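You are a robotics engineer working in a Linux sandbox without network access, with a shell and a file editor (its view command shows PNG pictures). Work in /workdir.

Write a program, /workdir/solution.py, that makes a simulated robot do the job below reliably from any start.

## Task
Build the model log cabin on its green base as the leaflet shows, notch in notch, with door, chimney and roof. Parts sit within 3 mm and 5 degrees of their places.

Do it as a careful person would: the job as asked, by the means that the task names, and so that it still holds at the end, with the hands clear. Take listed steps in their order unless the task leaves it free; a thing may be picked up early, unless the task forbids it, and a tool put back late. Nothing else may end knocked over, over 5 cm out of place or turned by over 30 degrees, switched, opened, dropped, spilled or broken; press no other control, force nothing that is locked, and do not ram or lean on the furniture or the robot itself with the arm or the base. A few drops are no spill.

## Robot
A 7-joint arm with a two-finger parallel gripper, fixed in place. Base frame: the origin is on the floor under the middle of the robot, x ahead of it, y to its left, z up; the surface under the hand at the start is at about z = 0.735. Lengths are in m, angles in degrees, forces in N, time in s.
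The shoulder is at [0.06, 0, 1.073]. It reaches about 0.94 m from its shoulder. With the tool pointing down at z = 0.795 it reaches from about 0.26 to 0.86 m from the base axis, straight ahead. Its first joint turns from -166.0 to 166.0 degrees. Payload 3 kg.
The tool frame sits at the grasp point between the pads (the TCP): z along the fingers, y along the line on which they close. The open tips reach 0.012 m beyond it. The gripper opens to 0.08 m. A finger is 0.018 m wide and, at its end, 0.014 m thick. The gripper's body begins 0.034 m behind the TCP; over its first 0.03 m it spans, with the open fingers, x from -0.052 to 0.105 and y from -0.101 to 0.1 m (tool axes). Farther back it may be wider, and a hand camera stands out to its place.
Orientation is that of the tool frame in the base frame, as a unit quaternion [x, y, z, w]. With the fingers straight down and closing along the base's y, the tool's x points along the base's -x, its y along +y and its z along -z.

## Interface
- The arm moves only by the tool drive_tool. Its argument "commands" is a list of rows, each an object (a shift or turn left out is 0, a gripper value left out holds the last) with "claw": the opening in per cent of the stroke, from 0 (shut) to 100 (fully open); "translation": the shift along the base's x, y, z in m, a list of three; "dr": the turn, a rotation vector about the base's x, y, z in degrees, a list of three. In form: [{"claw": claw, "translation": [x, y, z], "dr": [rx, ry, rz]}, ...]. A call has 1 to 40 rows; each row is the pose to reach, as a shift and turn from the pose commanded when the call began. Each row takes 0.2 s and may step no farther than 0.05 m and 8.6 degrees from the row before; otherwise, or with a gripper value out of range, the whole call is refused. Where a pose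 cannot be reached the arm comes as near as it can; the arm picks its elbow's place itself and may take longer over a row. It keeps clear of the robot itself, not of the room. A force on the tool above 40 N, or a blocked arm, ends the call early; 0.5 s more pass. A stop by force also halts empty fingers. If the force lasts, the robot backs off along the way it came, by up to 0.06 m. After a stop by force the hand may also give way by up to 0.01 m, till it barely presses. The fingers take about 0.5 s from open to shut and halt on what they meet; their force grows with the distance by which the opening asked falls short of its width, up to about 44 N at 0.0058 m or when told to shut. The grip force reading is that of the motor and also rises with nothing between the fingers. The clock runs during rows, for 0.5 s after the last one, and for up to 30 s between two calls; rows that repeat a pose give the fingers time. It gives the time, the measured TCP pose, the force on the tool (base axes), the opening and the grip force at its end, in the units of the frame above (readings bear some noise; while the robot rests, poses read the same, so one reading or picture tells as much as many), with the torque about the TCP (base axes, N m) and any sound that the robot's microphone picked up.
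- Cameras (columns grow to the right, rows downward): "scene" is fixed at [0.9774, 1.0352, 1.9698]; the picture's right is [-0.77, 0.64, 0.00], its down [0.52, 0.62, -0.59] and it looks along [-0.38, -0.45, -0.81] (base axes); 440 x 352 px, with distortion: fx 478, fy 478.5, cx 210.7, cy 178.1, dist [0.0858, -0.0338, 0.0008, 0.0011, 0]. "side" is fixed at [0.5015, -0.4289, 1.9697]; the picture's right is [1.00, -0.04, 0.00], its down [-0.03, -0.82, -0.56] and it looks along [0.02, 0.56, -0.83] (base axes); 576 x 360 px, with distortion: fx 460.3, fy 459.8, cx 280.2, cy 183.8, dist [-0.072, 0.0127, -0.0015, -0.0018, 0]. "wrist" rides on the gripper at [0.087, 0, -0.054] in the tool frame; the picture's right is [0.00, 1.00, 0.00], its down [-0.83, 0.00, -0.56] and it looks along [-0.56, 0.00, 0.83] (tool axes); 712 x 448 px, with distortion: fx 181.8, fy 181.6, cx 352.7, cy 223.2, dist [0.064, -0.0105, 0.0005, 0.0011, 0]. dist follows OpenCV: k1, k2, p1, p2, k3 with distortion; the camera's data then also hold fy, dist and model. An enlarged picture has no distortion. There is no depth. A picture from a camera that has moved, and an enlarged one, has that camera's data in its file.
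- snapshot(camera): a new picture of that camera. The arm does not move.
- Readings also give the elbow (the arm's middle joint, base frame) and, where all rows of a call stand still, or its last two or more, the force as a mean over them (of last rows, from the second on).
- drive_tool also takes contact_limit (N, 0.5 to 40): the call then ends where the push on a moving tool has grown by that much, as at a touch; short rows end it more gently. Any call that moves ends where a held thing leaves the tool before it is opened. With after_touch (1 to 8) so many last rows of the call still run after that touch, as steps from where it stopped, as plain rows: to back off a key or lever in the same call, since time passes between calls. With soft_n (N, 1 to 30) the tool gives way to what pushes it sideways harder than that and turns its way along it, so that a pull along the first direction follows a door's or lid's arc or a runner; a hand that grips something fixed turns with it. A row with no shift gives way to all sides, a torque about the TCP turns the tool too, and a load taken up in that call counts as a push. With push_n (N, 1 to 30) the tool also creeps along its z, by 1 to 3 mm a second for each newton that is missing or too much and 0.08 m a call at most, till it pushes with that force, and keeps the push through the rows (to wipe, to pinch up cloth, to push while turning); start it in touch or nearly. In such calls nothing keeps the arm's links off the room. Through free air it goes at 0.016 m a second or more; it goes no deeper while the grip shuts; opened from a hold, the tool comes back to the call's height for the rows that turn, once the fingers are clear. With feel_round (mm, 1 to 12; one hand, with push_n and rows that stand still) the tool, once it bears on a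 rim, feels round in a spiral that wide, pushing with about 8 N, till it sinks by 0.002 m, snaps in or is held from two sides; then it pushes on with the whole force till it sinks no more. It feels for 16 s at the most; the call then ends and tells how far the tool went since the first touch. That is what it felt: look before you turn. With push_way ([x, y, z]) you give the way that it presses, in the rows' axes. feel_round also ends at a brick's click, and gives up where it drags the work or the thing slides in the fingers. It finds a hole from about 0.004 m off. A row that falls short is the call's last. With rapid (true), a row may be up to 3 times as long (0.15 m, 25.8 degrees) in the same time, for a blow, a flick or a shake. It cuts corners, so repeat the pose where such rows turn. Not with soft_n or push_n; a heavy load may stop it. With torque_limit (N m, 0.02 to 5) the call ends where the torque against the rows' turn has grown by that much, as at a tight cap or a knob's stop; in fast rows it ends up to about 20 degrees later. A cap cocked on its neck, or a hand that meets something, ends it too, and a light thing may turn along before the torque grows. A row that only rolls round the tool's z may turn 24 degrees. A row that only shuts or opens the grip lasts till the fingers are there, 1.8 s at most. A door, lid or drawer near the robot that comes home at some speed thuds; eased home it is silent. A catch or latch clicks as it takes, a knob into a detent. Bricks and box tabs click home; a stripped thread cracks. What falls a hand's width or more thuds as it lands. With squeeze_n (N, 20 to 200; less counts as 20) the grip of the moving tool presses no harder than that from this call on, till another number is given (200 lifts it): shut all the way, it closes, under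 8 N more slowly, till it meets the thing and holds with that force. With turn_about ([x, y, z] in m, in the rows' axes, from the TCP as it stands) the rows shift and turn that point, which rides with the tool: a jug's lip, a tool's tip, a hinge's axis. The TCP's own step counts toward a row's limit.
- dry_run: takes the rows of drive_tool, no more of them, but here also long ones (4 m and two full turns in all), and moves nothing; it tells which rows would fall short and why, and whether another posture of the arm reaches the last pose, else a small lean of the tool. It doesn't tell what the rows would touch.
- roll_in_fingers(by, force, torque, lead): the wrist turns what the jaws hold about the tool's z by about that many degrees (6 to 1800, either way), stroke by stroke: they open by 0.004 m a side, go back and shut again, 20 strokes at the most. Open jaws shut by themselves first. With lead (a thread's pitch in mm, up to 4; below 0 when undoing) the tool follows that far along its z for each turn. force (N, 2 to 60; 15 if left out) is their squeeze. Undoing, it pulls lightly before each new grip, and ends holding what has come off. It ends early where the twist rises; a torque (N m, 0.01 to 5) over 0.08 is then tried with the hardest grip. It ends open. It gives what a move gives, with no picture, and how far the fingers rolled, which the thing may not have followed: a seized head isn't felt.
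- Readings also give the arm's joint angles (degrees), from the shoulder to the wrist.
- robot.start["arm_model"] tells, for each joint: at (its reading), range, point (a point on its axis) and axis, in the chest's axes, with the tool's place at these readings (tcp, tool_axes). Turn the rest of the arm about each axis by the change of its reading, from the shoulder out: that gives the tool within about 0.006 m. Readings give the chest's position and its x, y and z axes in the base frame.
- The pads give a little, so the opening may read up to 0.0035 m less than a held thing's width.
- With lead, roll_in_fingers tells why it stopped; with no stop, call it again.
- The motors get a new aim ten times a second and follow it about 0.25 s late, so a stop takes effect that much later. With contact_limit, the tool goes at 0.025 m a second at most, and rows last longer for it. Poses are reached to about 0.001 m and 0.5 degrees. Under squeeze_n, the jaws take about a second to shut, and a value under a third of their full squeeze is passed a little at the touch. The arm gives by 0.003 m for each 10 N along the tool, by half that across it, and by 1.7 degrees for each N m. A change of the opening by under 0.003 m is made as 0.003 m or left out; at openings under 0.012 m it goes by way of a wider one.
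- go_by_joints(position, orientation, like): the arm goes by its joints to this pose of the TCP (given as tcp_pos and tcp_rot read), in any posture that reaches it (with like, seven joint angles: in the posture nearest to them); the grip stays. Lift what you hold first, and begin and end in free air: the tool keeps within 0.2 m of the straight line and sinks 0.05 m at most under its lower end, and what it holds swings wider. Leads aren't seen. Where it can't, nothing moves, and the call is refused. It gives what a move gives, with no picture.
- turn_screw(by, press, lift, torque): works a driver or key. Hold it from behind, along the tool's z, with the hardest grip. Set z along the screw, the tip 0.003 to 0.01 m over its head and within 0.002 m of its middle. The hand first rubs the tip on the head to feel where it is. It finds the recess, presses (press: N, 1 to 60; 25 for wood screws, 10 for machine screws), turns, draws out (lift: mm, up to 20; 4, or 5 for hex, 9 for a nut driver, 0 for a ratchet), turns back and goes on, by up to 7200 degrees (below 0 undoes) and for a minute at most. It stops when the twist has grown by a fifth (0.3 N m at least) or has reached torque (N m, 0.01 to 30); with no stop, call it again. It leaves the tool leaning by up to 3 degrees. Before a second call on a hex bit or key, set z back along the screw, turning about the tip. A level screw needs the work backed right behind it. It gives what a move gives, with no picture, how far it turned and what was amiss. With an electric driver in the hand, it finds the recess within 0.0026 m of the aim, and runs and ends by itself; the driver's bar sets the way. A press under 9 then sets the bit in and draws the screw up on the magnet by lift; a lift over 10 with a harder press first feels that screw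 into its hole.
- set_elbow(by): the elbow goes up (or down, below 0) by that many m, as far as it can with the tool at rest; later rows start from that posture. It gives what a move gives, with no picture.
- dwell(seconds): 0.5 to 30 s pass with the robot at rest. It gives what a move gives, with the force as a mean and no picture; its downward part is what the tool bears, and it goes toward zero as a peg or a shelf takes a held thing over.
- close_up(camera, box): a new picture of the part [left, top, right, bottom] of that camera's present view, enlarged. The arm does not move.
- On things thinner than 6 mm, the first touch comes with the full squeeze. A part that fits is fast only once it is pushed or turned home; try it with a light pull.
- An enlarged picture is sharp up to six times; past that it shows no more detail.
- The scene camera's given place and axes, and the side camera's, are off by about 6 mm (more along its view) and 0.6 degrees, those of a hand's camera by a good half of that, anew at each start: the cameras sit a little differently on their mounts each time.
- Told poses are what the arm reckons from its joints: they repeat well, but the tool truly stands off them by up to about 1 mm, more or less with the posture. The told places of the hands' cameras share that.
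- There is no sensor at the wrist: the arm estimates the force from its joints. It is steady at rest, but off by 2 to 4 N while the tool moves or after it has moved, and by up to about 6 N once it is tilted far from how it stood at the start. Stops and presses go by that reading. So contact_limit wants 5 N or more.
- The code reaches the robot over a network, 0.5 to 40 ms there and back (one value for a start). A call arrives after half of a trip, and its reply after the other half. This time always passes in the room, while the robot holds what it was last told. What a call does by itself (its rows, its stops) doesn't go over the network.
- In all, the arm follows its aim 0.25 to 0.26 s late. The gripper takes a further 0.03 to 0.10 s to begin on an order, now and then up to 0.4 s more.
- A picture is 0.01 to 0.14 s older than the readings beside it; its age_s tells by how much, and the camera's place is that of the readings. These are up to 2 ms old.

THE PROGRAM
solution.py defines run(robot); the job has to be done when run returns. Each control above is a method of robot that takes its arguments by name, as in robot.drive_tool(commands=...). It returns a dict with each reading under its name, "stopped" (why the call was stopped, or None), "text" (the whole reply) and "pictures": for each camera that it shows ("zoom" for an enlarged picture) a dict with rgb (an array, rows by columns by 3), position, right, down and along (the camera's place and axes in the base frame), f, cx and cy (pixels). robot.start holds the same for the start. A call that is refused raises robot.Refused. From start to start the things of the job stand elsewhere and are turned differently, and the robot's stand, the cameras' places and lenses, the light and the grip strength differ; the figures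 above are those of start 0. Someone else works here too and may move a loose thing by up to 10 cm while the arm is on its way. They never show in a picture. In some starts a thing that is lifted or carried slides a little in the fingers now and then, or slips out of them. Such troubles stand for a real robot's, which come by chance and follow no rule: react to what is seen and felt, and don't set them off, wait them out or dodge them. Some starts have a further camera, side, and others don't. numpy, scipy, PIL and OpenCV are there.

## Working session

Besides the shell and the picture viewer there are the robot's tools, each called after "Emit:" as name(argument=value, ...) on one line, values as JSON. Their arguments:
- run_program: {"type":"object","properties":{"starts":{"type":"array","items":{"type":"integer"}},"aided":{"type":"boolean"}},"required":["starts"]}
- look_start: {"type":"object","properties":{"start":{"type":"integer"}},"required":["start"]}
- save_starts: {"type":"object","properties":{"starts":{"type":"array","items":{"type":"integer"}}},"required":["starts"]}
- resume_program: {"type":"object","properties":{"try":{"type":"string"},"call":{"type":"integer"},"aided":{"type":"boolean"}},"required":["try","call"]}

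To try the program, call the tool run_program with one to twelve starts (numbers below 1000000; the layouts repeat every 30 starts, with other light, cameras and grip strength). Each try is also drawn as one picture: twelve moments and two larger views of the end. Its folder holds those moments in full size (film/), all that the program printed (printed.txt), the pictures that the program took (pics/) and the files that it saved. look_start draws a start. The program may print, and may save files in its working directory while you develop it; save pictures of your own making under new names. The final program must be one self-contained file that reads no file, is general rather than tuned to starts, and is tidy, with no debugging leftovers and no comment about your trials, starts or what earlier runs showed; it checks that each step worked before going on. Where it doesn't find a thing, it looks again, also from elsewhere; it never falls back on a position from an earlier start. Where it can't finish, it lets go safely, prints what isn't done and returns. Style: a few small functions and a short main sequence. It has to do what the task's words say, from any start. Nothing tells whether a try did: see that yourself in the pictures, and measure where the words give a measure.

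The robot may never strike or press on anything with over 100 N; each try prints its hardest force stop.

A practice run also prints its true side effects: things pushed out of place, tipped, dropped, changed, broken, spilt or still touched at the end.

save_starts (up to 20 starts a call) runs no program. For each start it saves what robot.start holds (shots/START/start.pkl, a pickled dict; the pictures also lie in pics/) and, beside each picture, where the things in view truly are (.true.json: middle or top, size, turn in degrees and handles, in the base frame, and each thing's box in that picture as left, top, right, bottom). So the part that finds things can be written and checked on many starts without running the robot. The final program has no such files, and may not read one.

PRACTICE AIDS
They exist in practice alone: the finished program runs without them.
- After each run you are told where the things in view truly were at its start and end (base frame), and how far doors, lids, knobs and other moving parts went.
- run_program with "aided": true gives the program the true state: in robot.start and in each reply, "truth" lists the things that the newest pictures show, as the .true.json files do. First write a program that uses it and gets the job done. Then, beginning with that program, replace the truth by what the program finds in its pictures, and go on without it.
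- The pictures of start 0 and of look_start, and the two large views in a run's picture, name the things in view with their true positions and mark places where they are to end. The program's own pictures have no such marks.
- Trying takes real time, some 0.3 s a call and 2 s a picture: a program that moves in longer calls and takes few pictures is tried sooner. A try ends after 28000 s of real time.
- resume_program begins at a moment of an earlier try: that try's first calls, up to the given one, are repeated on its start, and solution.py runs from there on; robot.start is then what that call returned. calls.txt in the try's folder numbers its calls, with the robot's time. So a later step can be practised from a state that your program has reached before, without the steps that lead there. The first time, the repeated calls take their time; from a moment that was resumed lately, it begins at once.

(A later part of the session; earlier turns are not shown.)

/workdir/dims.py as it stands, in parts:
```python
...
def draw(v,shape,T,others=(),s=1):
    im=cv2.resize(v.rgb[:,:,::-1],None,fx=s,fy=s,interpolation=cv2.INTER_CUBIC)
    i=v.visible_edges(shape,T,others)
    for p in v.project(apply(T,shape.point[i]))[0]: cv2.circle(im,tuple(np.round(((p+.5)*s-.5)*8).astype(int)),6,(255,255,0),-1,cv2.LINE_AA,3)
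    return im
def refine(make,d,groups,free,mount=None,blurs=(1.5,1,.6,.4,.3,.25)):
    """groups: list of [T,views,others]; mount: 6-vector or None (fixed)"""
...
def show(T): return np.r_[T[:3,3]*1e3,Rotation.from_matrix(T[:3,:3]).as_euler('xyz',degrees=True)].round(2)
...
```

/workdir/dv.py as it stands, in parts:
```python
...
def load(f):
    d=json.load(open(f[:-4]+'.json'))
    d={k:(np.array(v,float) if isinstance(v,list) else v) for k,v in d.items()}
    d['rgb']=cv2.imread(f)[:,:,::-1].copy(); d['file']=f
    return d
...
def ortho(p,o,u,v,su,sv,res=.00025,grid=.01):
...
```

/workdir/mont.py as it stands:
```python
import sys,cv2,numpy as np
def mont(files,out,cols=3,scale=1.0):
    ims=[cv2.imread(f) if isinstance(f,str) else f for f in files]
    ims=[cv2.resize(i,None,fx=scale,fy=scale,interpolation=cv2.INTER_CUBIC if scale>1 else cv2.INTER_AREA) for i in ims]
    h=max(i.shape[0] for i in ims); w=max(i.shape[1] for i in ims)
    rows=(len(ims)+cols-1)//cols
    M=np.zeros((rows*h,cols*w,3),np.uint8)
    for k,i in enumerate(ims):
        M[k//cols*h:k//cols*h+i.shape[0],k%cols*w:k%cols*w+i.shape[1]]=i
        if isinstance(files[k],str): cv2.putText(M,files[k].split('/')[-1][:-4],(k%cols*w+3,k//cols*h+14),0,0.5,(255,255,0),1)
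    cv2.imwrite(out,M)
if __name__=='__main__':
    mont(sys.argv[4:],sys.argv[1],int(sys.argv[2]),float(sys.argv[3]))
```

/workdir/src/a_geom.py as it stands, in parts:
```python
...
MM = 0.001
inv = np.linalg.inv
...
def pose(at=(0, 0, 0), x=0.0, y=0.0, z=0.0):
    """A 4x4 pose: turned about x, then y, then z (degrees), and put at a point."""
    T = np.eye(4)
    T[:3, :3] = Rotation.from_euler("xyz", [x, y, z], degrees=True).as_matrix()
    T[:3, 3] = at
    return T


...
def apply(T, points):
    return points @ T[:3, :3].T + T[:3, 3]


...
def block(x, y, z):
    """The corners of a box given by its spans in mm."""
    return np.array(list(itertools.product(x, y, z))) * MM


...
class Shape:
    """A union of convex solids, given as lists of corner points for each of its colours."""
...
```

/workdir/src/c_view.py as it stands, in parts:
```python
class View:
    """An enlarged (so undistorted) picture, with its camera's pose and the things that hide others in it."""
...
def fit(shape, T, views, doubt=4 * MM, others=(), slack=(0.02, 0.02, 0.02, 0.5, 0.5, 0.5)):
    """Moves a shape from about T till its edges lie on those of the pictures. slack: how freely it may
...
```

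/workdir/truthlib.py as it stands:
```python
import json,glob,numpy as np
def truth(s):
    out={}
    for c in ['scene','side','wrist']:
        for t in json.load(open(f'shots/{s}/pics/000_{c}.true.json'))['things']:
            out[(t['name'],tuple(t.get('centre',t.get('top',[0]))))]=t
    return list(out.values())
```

View /workdir/tmp/m1.png

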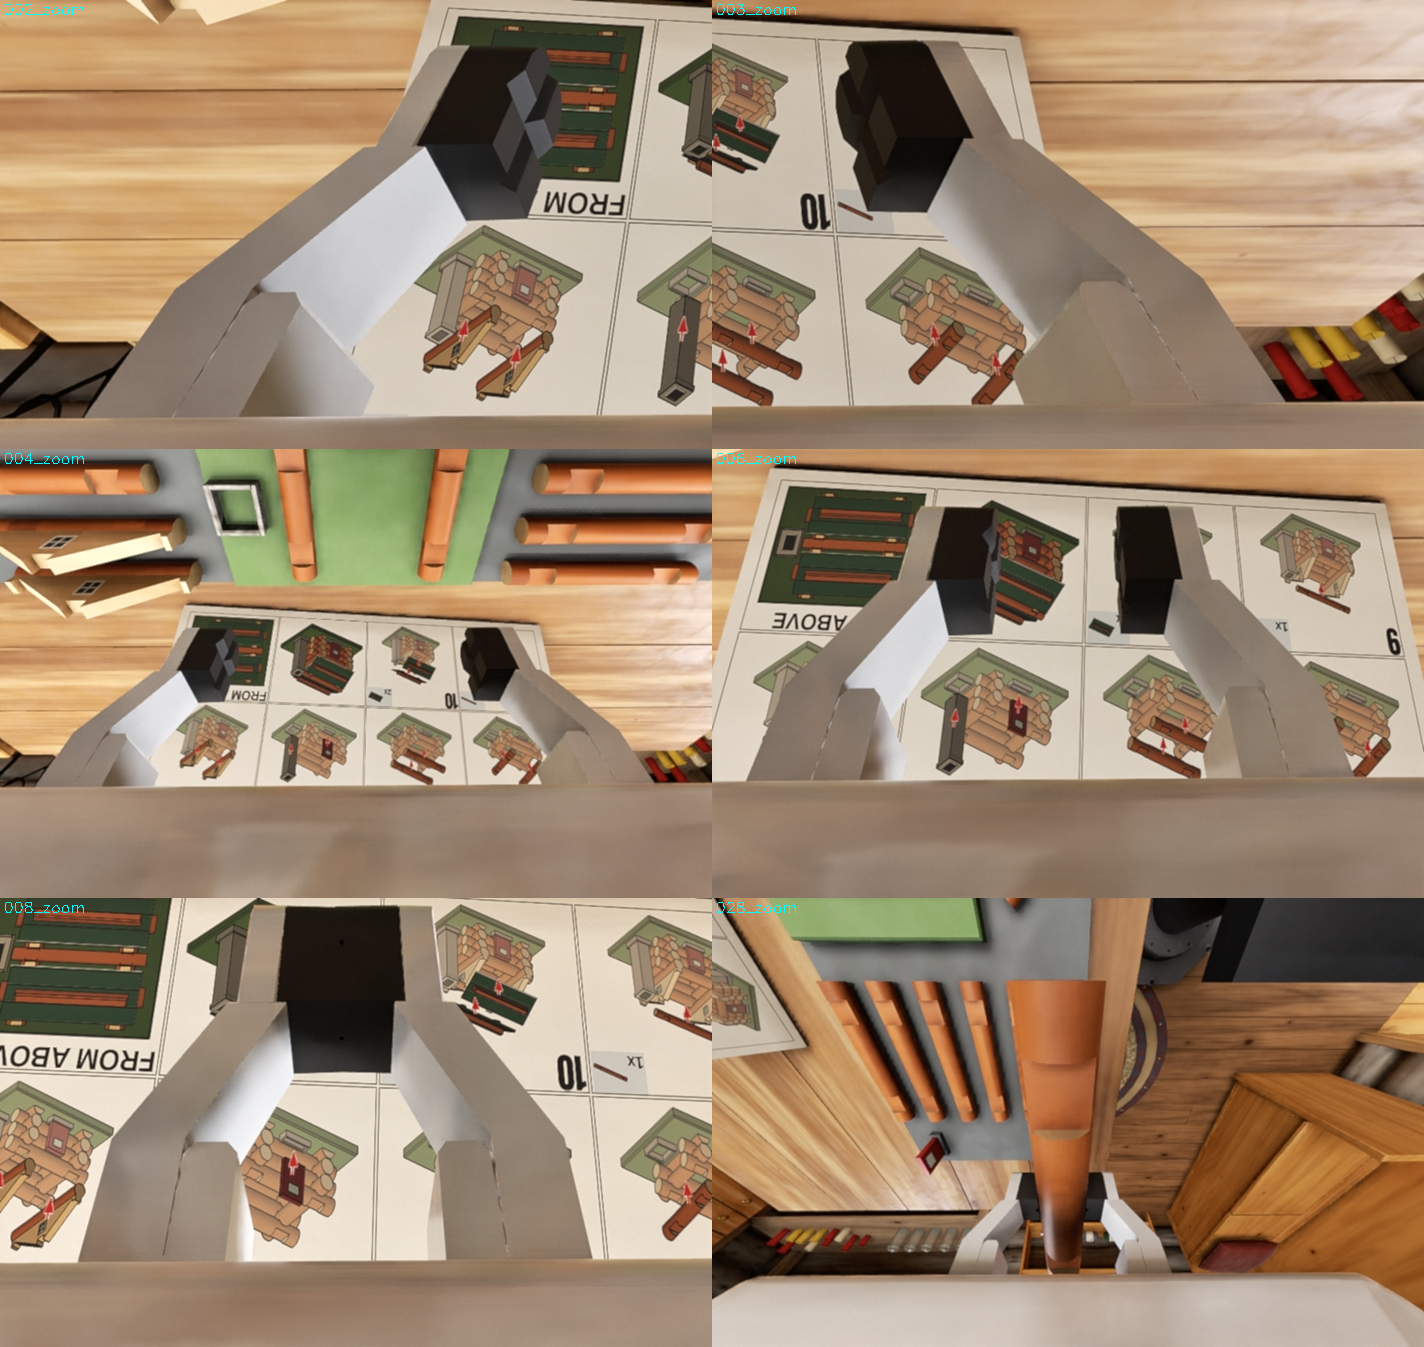

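View /workdir/tmp/m2.png

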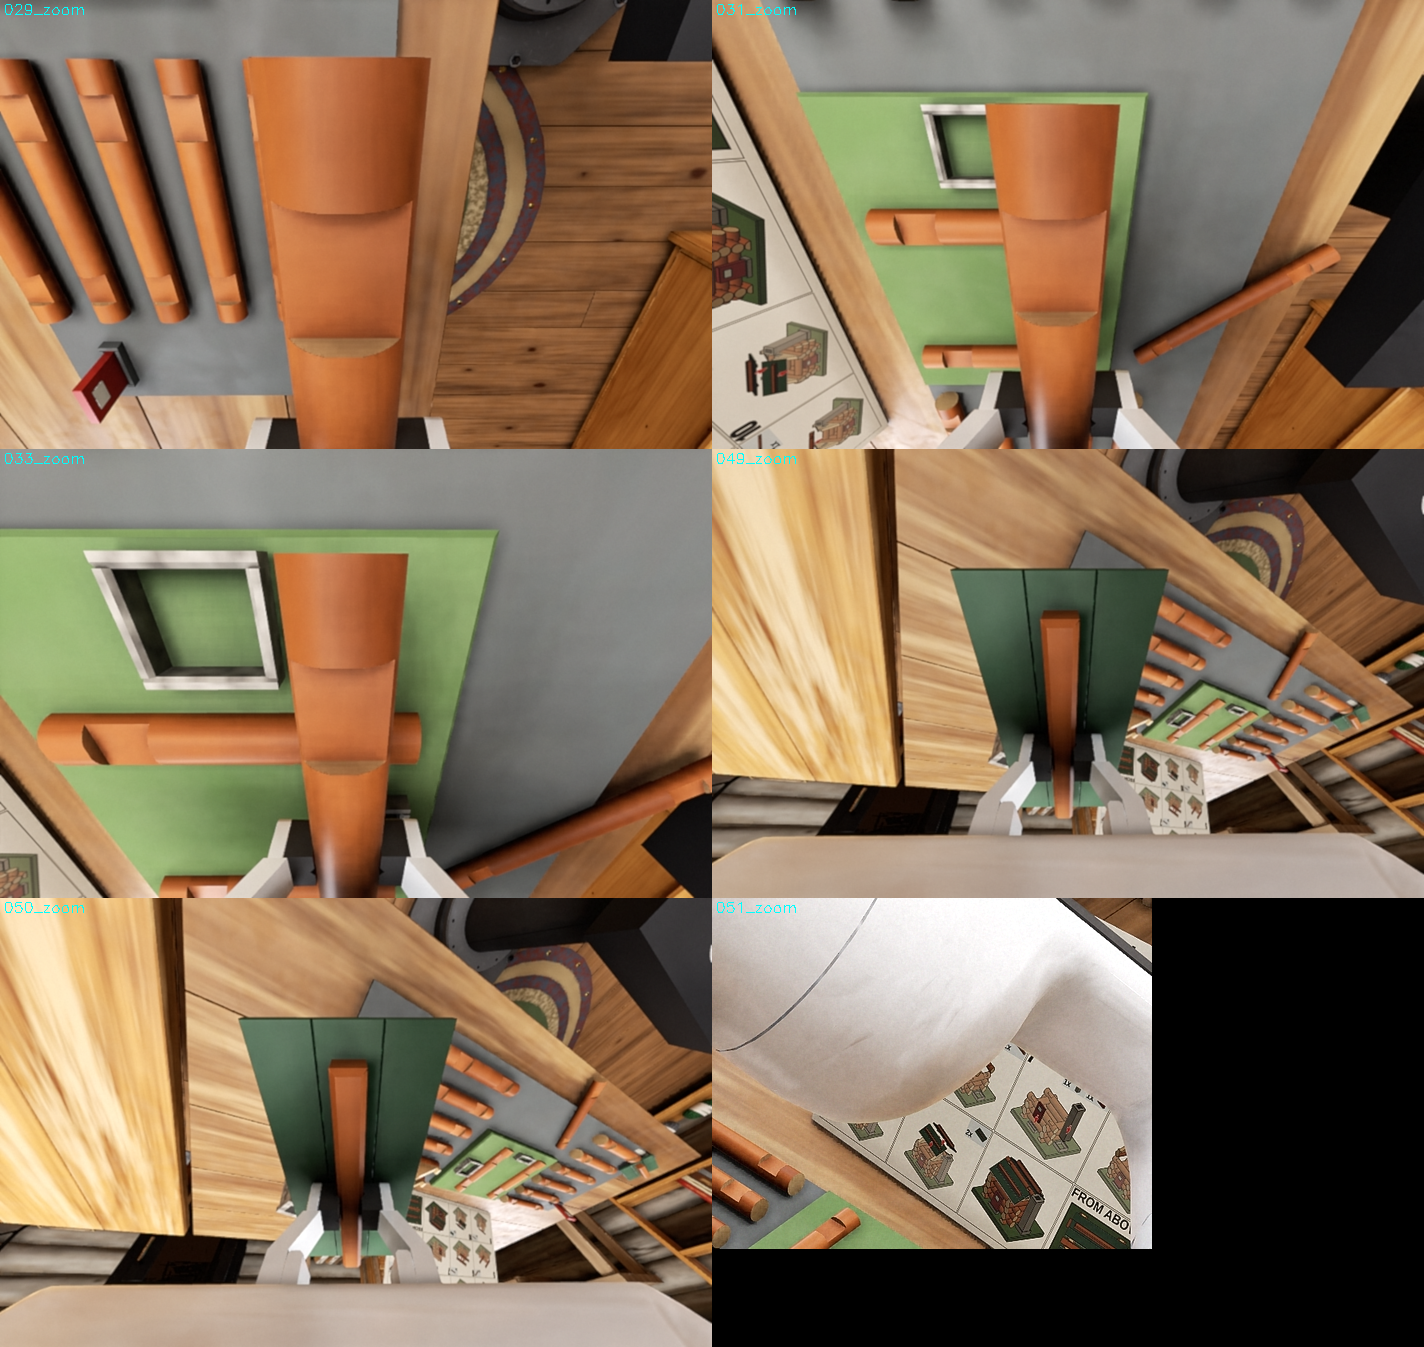

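View /workdir/tmp/m3.png

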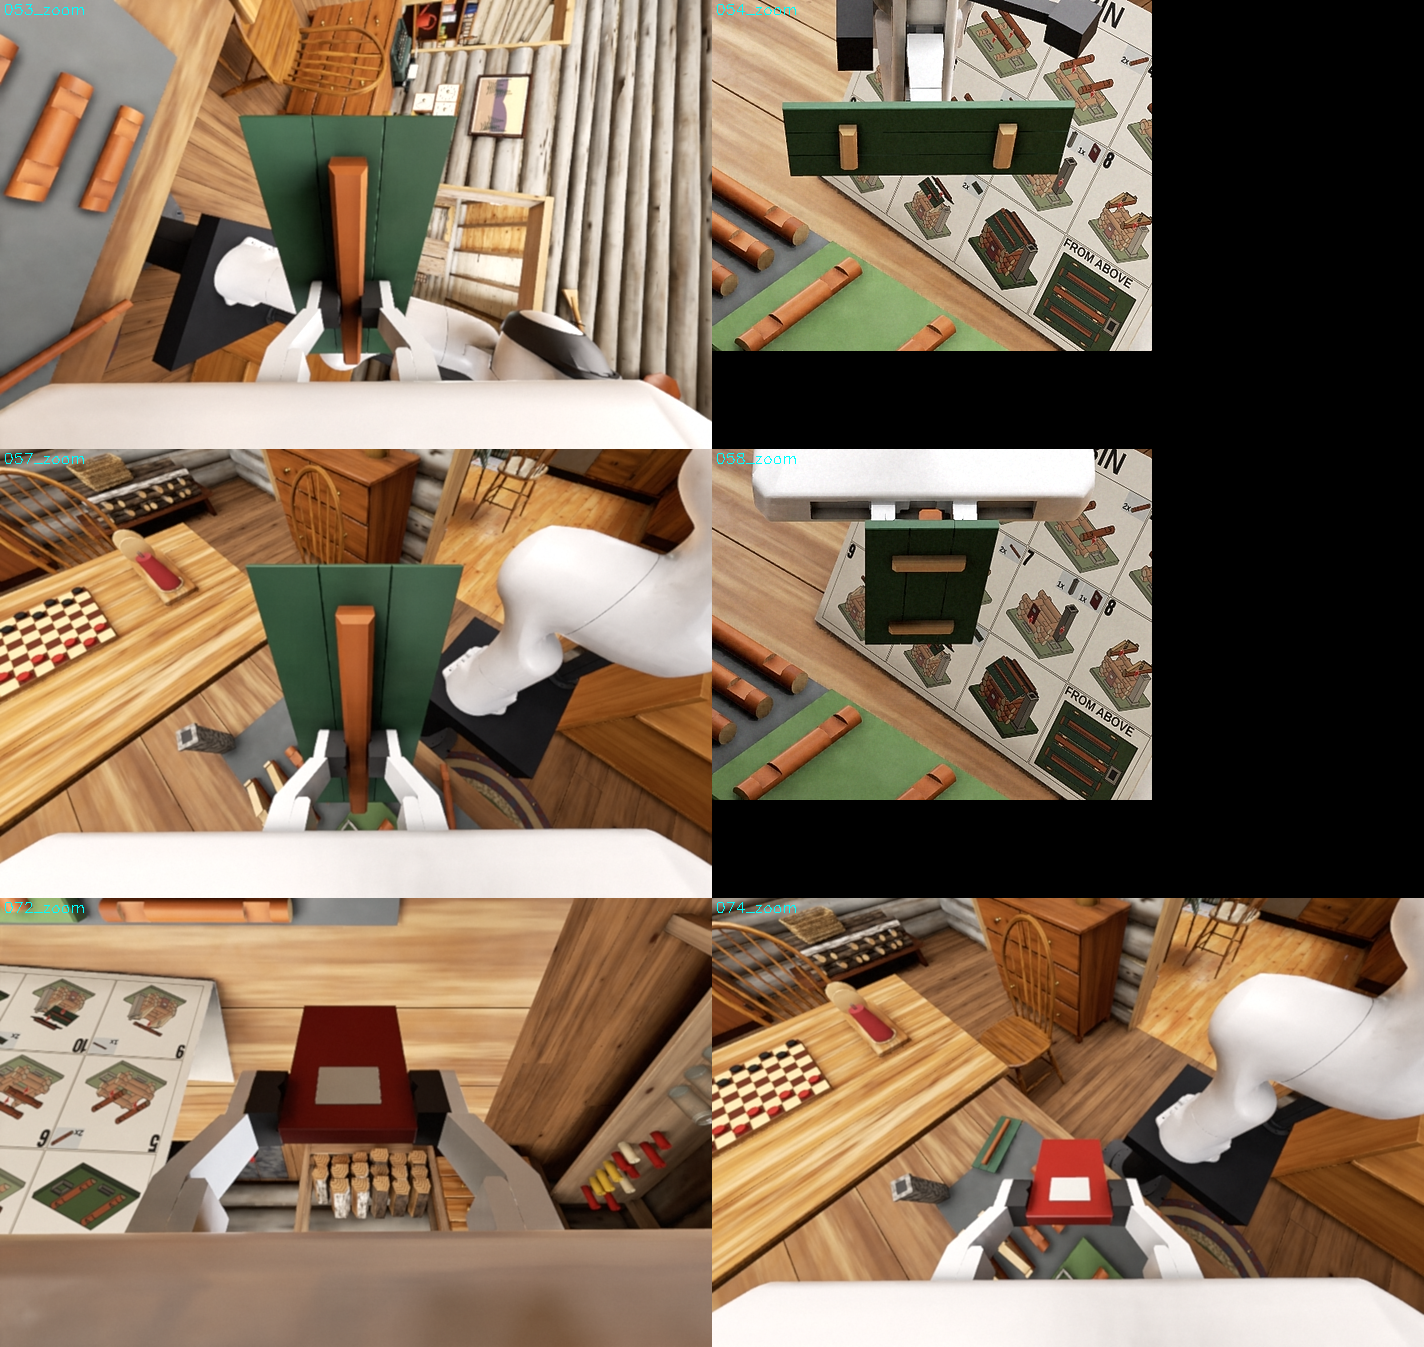

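```bash
cd /workdir && P=runs/009_start3/pics; python3 mont.py tmp/m1.png 2 1 $P/075_zoom.png $P/077_zoom.png $P/092_zoom.png $P/095_zoom.png $P/109_zoom.png $P/112_zoom.png; python3 mont.py tmp/m2.png 2 1 $P/122_zoom.png $P/123_zoom.png $P/124_zoom.png;  python3 mont.py tmp/m3.png 2 2 $P/054_zoom.png $P/058_zoom.png
```

```text
(no output)
```

View /workdir/tmp/m1.png

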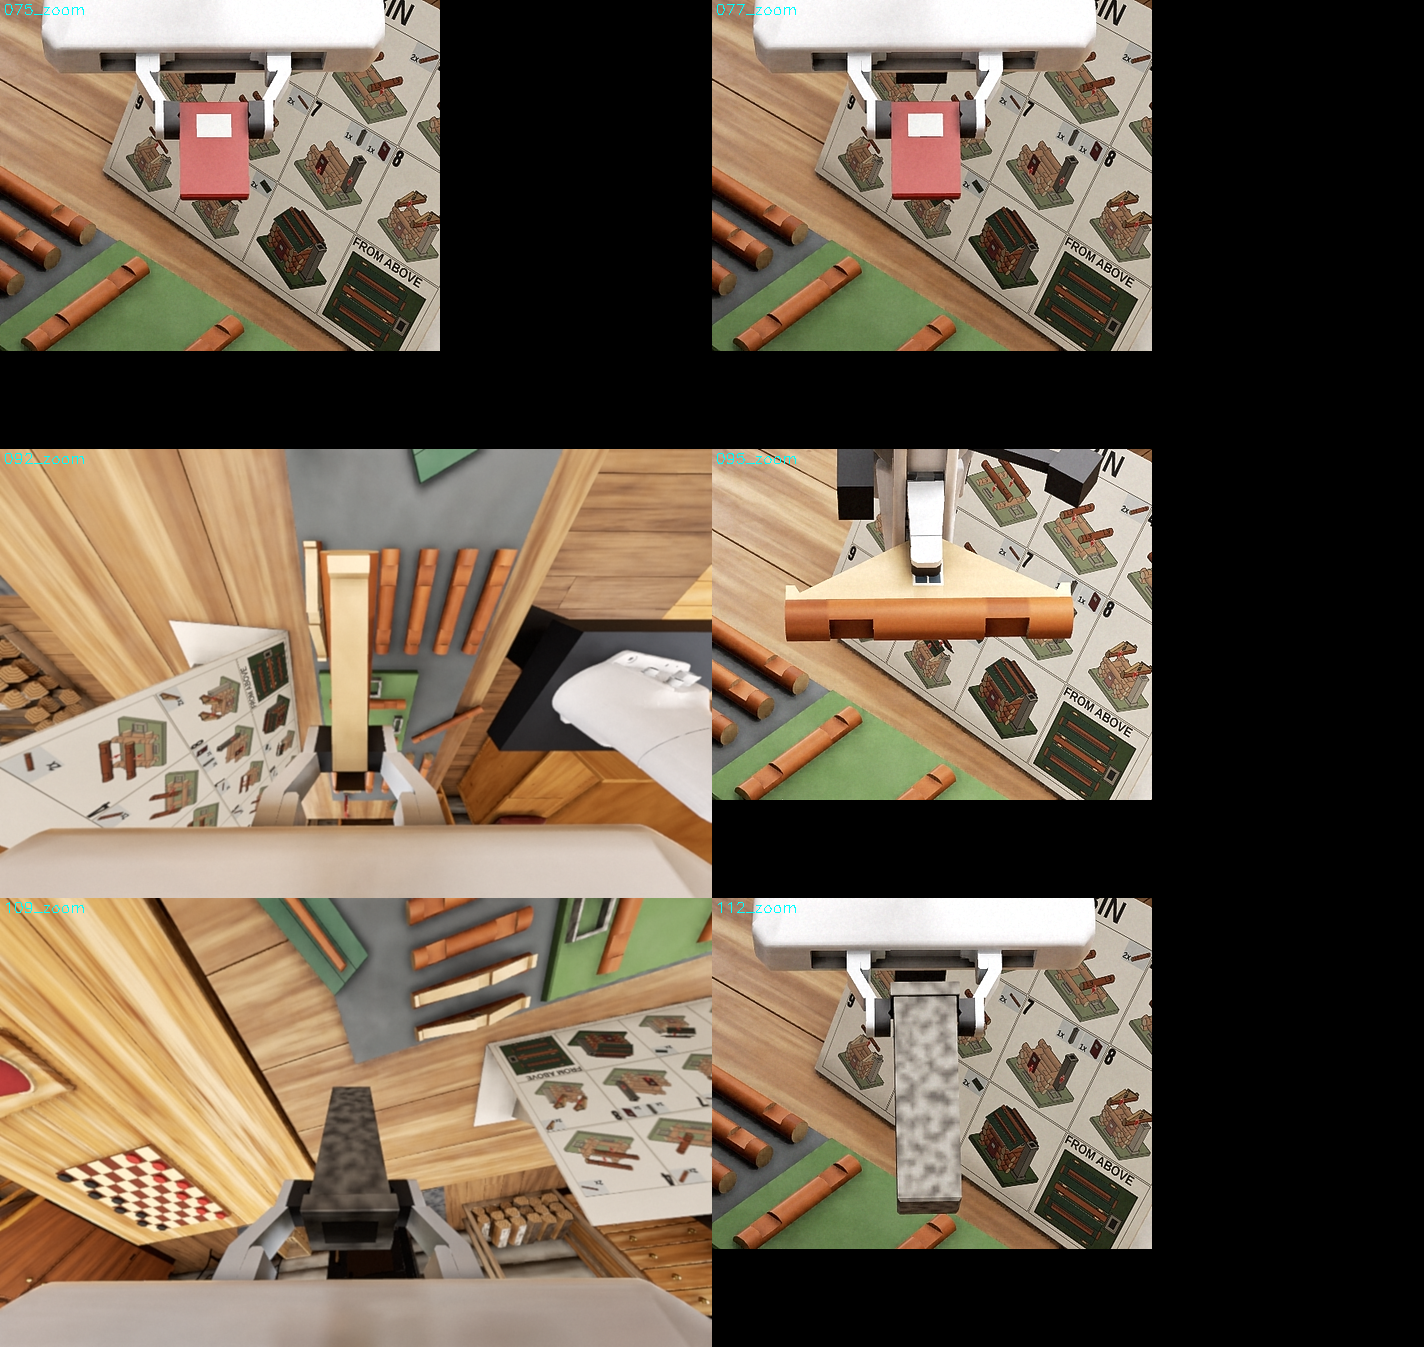

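View /workdir/tmp/m2.png

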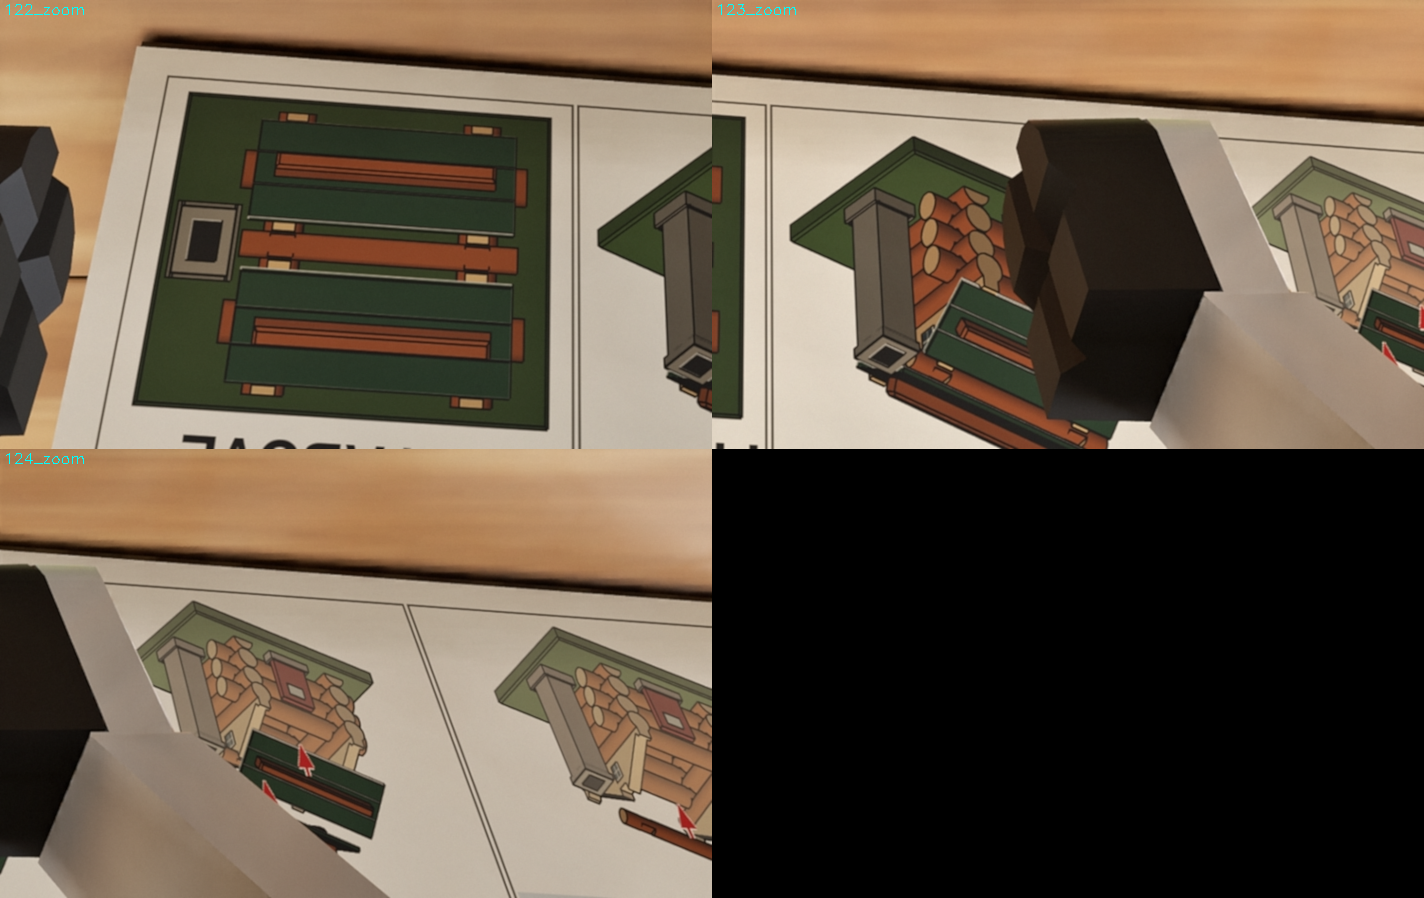

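View /workdir/tmp/m3.png

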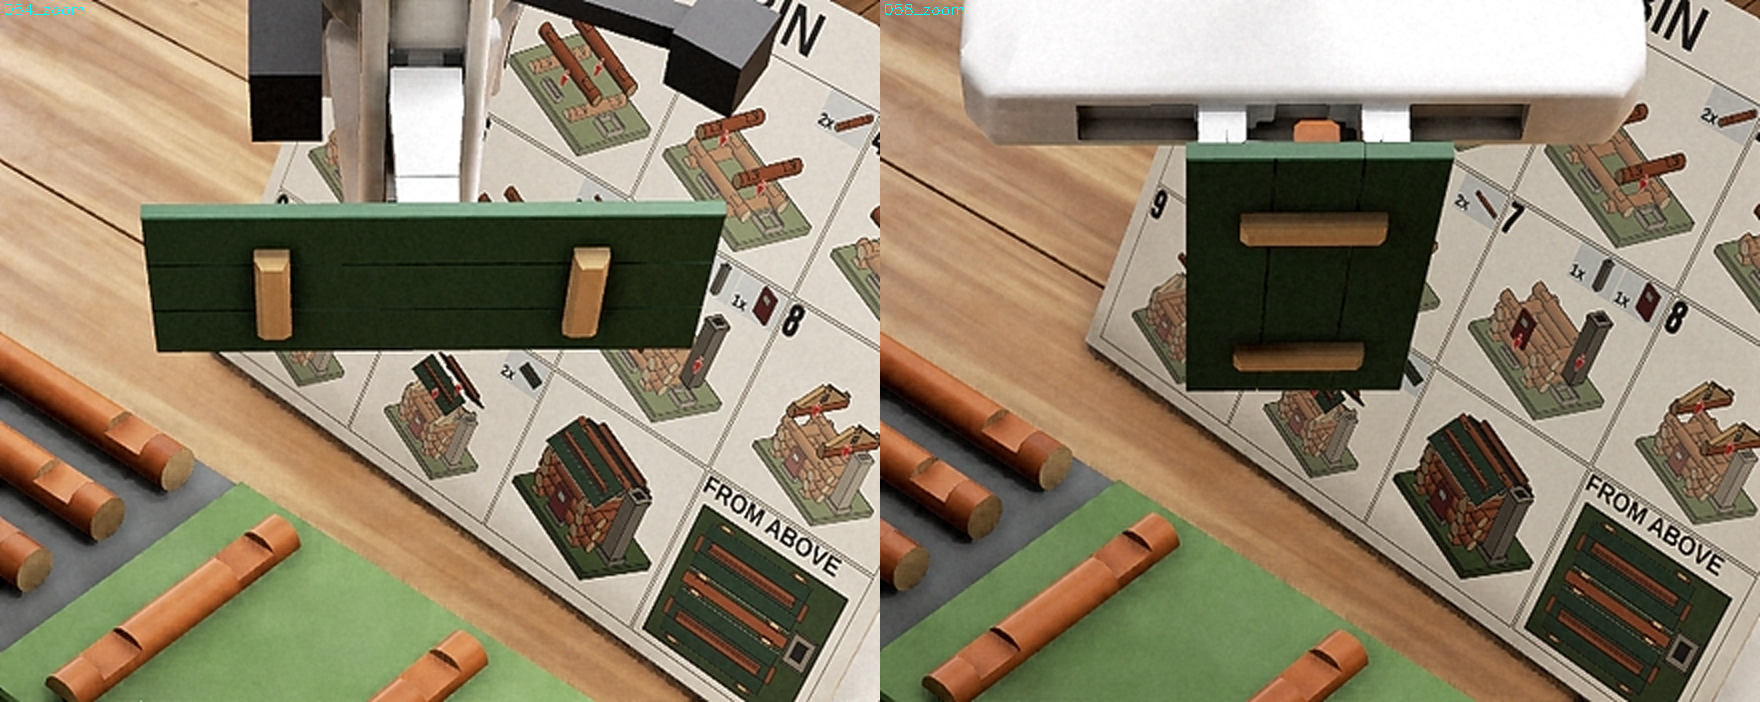

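```bash
cd /workdir
cat > t4.py <<'E'
exec(open('dims.py').read())
def tool(at,yaw=0,pitch=0,roll=0): return pose(at,z=yaw)@pose(y=180)@pose(y=pitch)@pose(x=roll)
L=lambda n: load(f'runs/009_start3/pics/{n:03d}_zoom.png')
mount=np.load('tmp/mount3.npy'); print(show(mount))
ims=[]
def cham(x,y,z0,z1,c):
    s=np.sign(z1-z0)
    return np.vstack([block(x,y,(z0,z1-s*c)),block((x[0]+c,x[1]-c),(y[0]+c,y[1]-c),(z1,))])
def panel(d):
    return Shape([block((-82.5,82.5),(-35,35),(-d['t'],0))],[cham((-70,70),(-6,6),0,13,2)],[cham((s*d['cx']-d['cw'],s*d['cx']+d['cw']),(d['o']-d['cl'],d['o']+d['cl']),-d['t'],-d['h'],d['c']) for s in(-1,1)])
d=dict(t=4.5,cx=46,cw=5,cl=20,o=0,h=11,c=1.5)
G=[]
for n,T in [(54,tool((.42,-.1,1.15),133,0,-70)),(58,tool((.42,-.1,1.15),43,60,0))]:
    v=View(L(n)); T=T@pose(y=180)@pose((0,0,-.0135))
    best=None
    for dx in(-8,0,8):
      for dy in (-8,0,8):
        T2,s=fit(panel(d),pose(v.T[:3,:3]@np.array([dx,dy,0])*MM)@T,[v],6*MM,slack=(.002,.002,.002,.01,.01,.01))
        if best is None or s.mean()>best[1]: best=(T2,s.mean())
    G.append([best[0],[v],()]); print(best[1])
for _ in range(2): sh=refine(panel,d,G,list(d),None,blurs=(1,.7,.5,.3))
ims=[draw(g[1][0],sh,g[0],s=1.8) for g in G]
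def door(d): return Shape([block((-20,20),(-4,4),(-d['h'],0))],[block((-d['ww'],d['ww']),(-4.3,4.3),(-d['w0'],-d['w1']))])
def chim(d): return Shape([block((-15,15),(-18,18),(-d['h'],-7.4)),block((-17,17),(-20,20),(-7.4,0))],[block((-9,9),(-12,12),(-1,.2))])
for make,d,n,rel in [(door,dict(h=58,ww=10,w0=8,w1=22),75,pose(y=180)@pose((0,0,.007),z=90)),(chim,dict(h=129),112,pose(y=180)@pose((0,0,.011)))]:
    v=View(L(n)); T=tool((.42,-.1,1.15),43,60)@rel
    best=None
    for dx in(-8,0,8):
      for dy in (-8,0,8):
        T2,s=fit(make(d),pose(v.T[:3,:3]@np.array([dx,dy,0])*MM)@T,[v],6*MM,slack=(.002,.002,.002,.002,.002,.002))
        if best is None or s.mean()>best[1]: best=(T2,s.mean())
    print(best[1],show(inv(T)@best[0]))
    ims.append(draw(v,make(d),best[0],s=1.8))
mont(ims,'tmp/m.png',2)
T=tool((.5,.063,.93))
ims=[]
for n in (4,6,8):
    p=dict(L(n)); C=np.eye(4); C[:3]=np.column_stack([p[k] for k in ("right", "down", "along", "position")]); print(show(inv(T)@C)); C=C@mount
    p.update(right=C[:3,0],down=C[:3,1],along=C[:3,2],position=C[:3,3]); print(show(inv(T)@C))
    ims.append(ortho(p,apply(T,np.array([.009,0,-.01])),T[:3,1],-T[:3,2],.07,.03,.0001))
cv2.imwrite('tmp/m2.png',np.vstack(ims))
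E
python3 t4.py; python3 -c "
from truthlib import *
for t in truth(10): print(t)
"
```

```text
[ 2.05 -0.97 -4.02  0.06  0.33  0.23]
0.6686992039460479
0.584853478395345
support 0.75 {'t': 4.84, 'cx': 46.05, 'cw': 5.23, 'cl': 20.37, 'o': -0.08, 'h': 8.03, 'c': -0.07}
support 0.759 {'t': 4.82, 'cx': 46.03, 'cw': 4.98, 'cl': 20.14, 'o': -0.04, 'h': 7.8, 'c': -0.61}
0.602915663415159 [ 3.79  1.31 11.43  0.03 -0.15  0.  ]
0.5124198757583114 [-5.5   4.6  10.32 -0.12  0.01  0.16]
[ 87.    -0.1  -52.5  -34.41   0.05  89.97]
[ 90.07   1.94 -55.27 -34.35   0.45  89.97]
[ 87.2    0.3  -52.1  -34.37   0.03  89.96]
[ 90.27   2.34 -54.87 -34.31   0.43  89.96]
[ 87.2    0.3  -52.1  -34.37   0.03  89.96]
[ 90.27   2.34 -54.87 -34.31   0.43  89.96]
{'name': 'model cabin base', 'centre': [0.47, 0.418, 0.759], 'size': [0.237, 0.184, 0.03], 'yaw': -45.0, 'tilt': 0, 'foot_top_z': [0.744, 0.774], 'box': [363, 84, 540, 250]}
{'name': 'long toy log', 'centre': [0.142, 0.444, 0.747], 'size': [0.18, 0.023, 0.023], 'yaw': -42.0, 'tilt': 35, 'foot_top_z': [0.731, 0.763]}
{'name': 'long toy log', 'centre': [0.214, 0.504, 0.756], 'size': [0.18, 0.023, 0.023], 'yaw': -45.0, 'tilt': 0, 'foot_top_z': [0.744, 0.767], 'box': [502, -11, 582, 51]}
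{'name': 'short toy log', 'centre': [0.518, 0.129, 0.756], 'size': [0.15, 0.023, 0.023], 'yaw': -45.0, 'tilt': 0, 'foot_top_z': [0.744, 0.767], 'box': [269, 181, 323, 236]}
{'name': 'short toy log', 'centre': [0.554, 0.165, 0.756], 'size': [0.15, 0.023, 0.023], 'yaw': -45.0, 'tilt': 0, 'foot_top_z': [0.744, 0.767], 'box': [289, 199, 341, 248]}
{'name': 'long toy log', 'centre': [0.25, 0.54, 0.756], 'size': [0.18, 0.023, 0.023], 'yaw': -45.0, 'tilt': 0, 'foot_top_z': [0.744, 0.767], 'box': [516, -11, 649, 86]}
{'name': 'long toy log', 'centre': [0.285, 0.575, 0.756], 'size': [0.18, 0.023, 0.023], 'yaw': -45.0, 'tilt': 0, 'foot_top_z': [0.744, 0.767], 'box': [528, -10, 716, 116]}
{'name': 'short toy log', 'centre': [0.589, 0.2, 0.756], 'size': [0.15, 0.023, 0.023], 'yaw': -45.0, 'tilt': 0, 'foot_top_z': [0.744, 0.767], 'box': [307, 213, 359, 259]}
{'name': 'short toy log', 'centre': [0.624, 0.235, 0.756], 'size': [0.15, 0.023, 0.023], 'yaw': -45.0, 'tilt': 0, 'foot_top_z': [0.744, 0.767], 'box': [323, 227, 374, 269]}
{'name': 'long toy log', 'centre': [0.32, 0.61, 0.756], 'size': [0.18, 0.023, 0.023], 'yaw': -45.0, 'tilt': 0, 'foot_top_z': [0.744, 0.767], 'box': [539, 4, 726, 142]}
{'name': 'long toy log', 'centre': [0.287, 0.814, 0.747], 'size': [0.18, 0.023, 0.023], 'yaw': 149.0, 'tilt': 133, 'foot_top_z': [0.731, 0.763], 'box': [694, 92, 725, 122]}
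{'name': 'toy gable', 'centre': [0.686, 0.246, 0.775], 'size': [0.166, 0.023, 0.062], 'yaw': 129.0, 'tilt': 0, 'foot_top_z': [0.744, 0.806], 'box': [325, 248, 381, 288]}
{'name': 'toy roof panel', 'centre': [0.125, 0.704, 0.752], 'size': [0.165, 0.07, 0.024], 'yaw': -19.0, 'tilt': 6, 'foot_top_z': [0.732, 0.772]}
{'name': 'toy gable', 'centre': [0.695, 0.306, 0.775], 'size': [0.166, 0.023, 0.062], 'yaw': -45.0, 'tilt': 0, 'foot_top_z': [0.744, 0.806], 'box': [350, 249, 405, 292]}
{'name': 'toy roof panel', 'centre': [0.711, 0.024, 0.752], 'size': [0.165, 0.07, 0.024], 'yaw': -25.0, 'tilt': 6, 'foot_top_z': [0.732, 0.772], 'box': [251, 248, 288, 280]}
{'name': 'toy ridge pole', 'centre': [0.303, 0.323, 0.752], 'size': [0.17, 0.015, 0.015], 'yaw': -22.0, 'tilt': 0, 'foot_top_z': [0.744, 0.759], 'box': [374, -7, 452, 140]}
```

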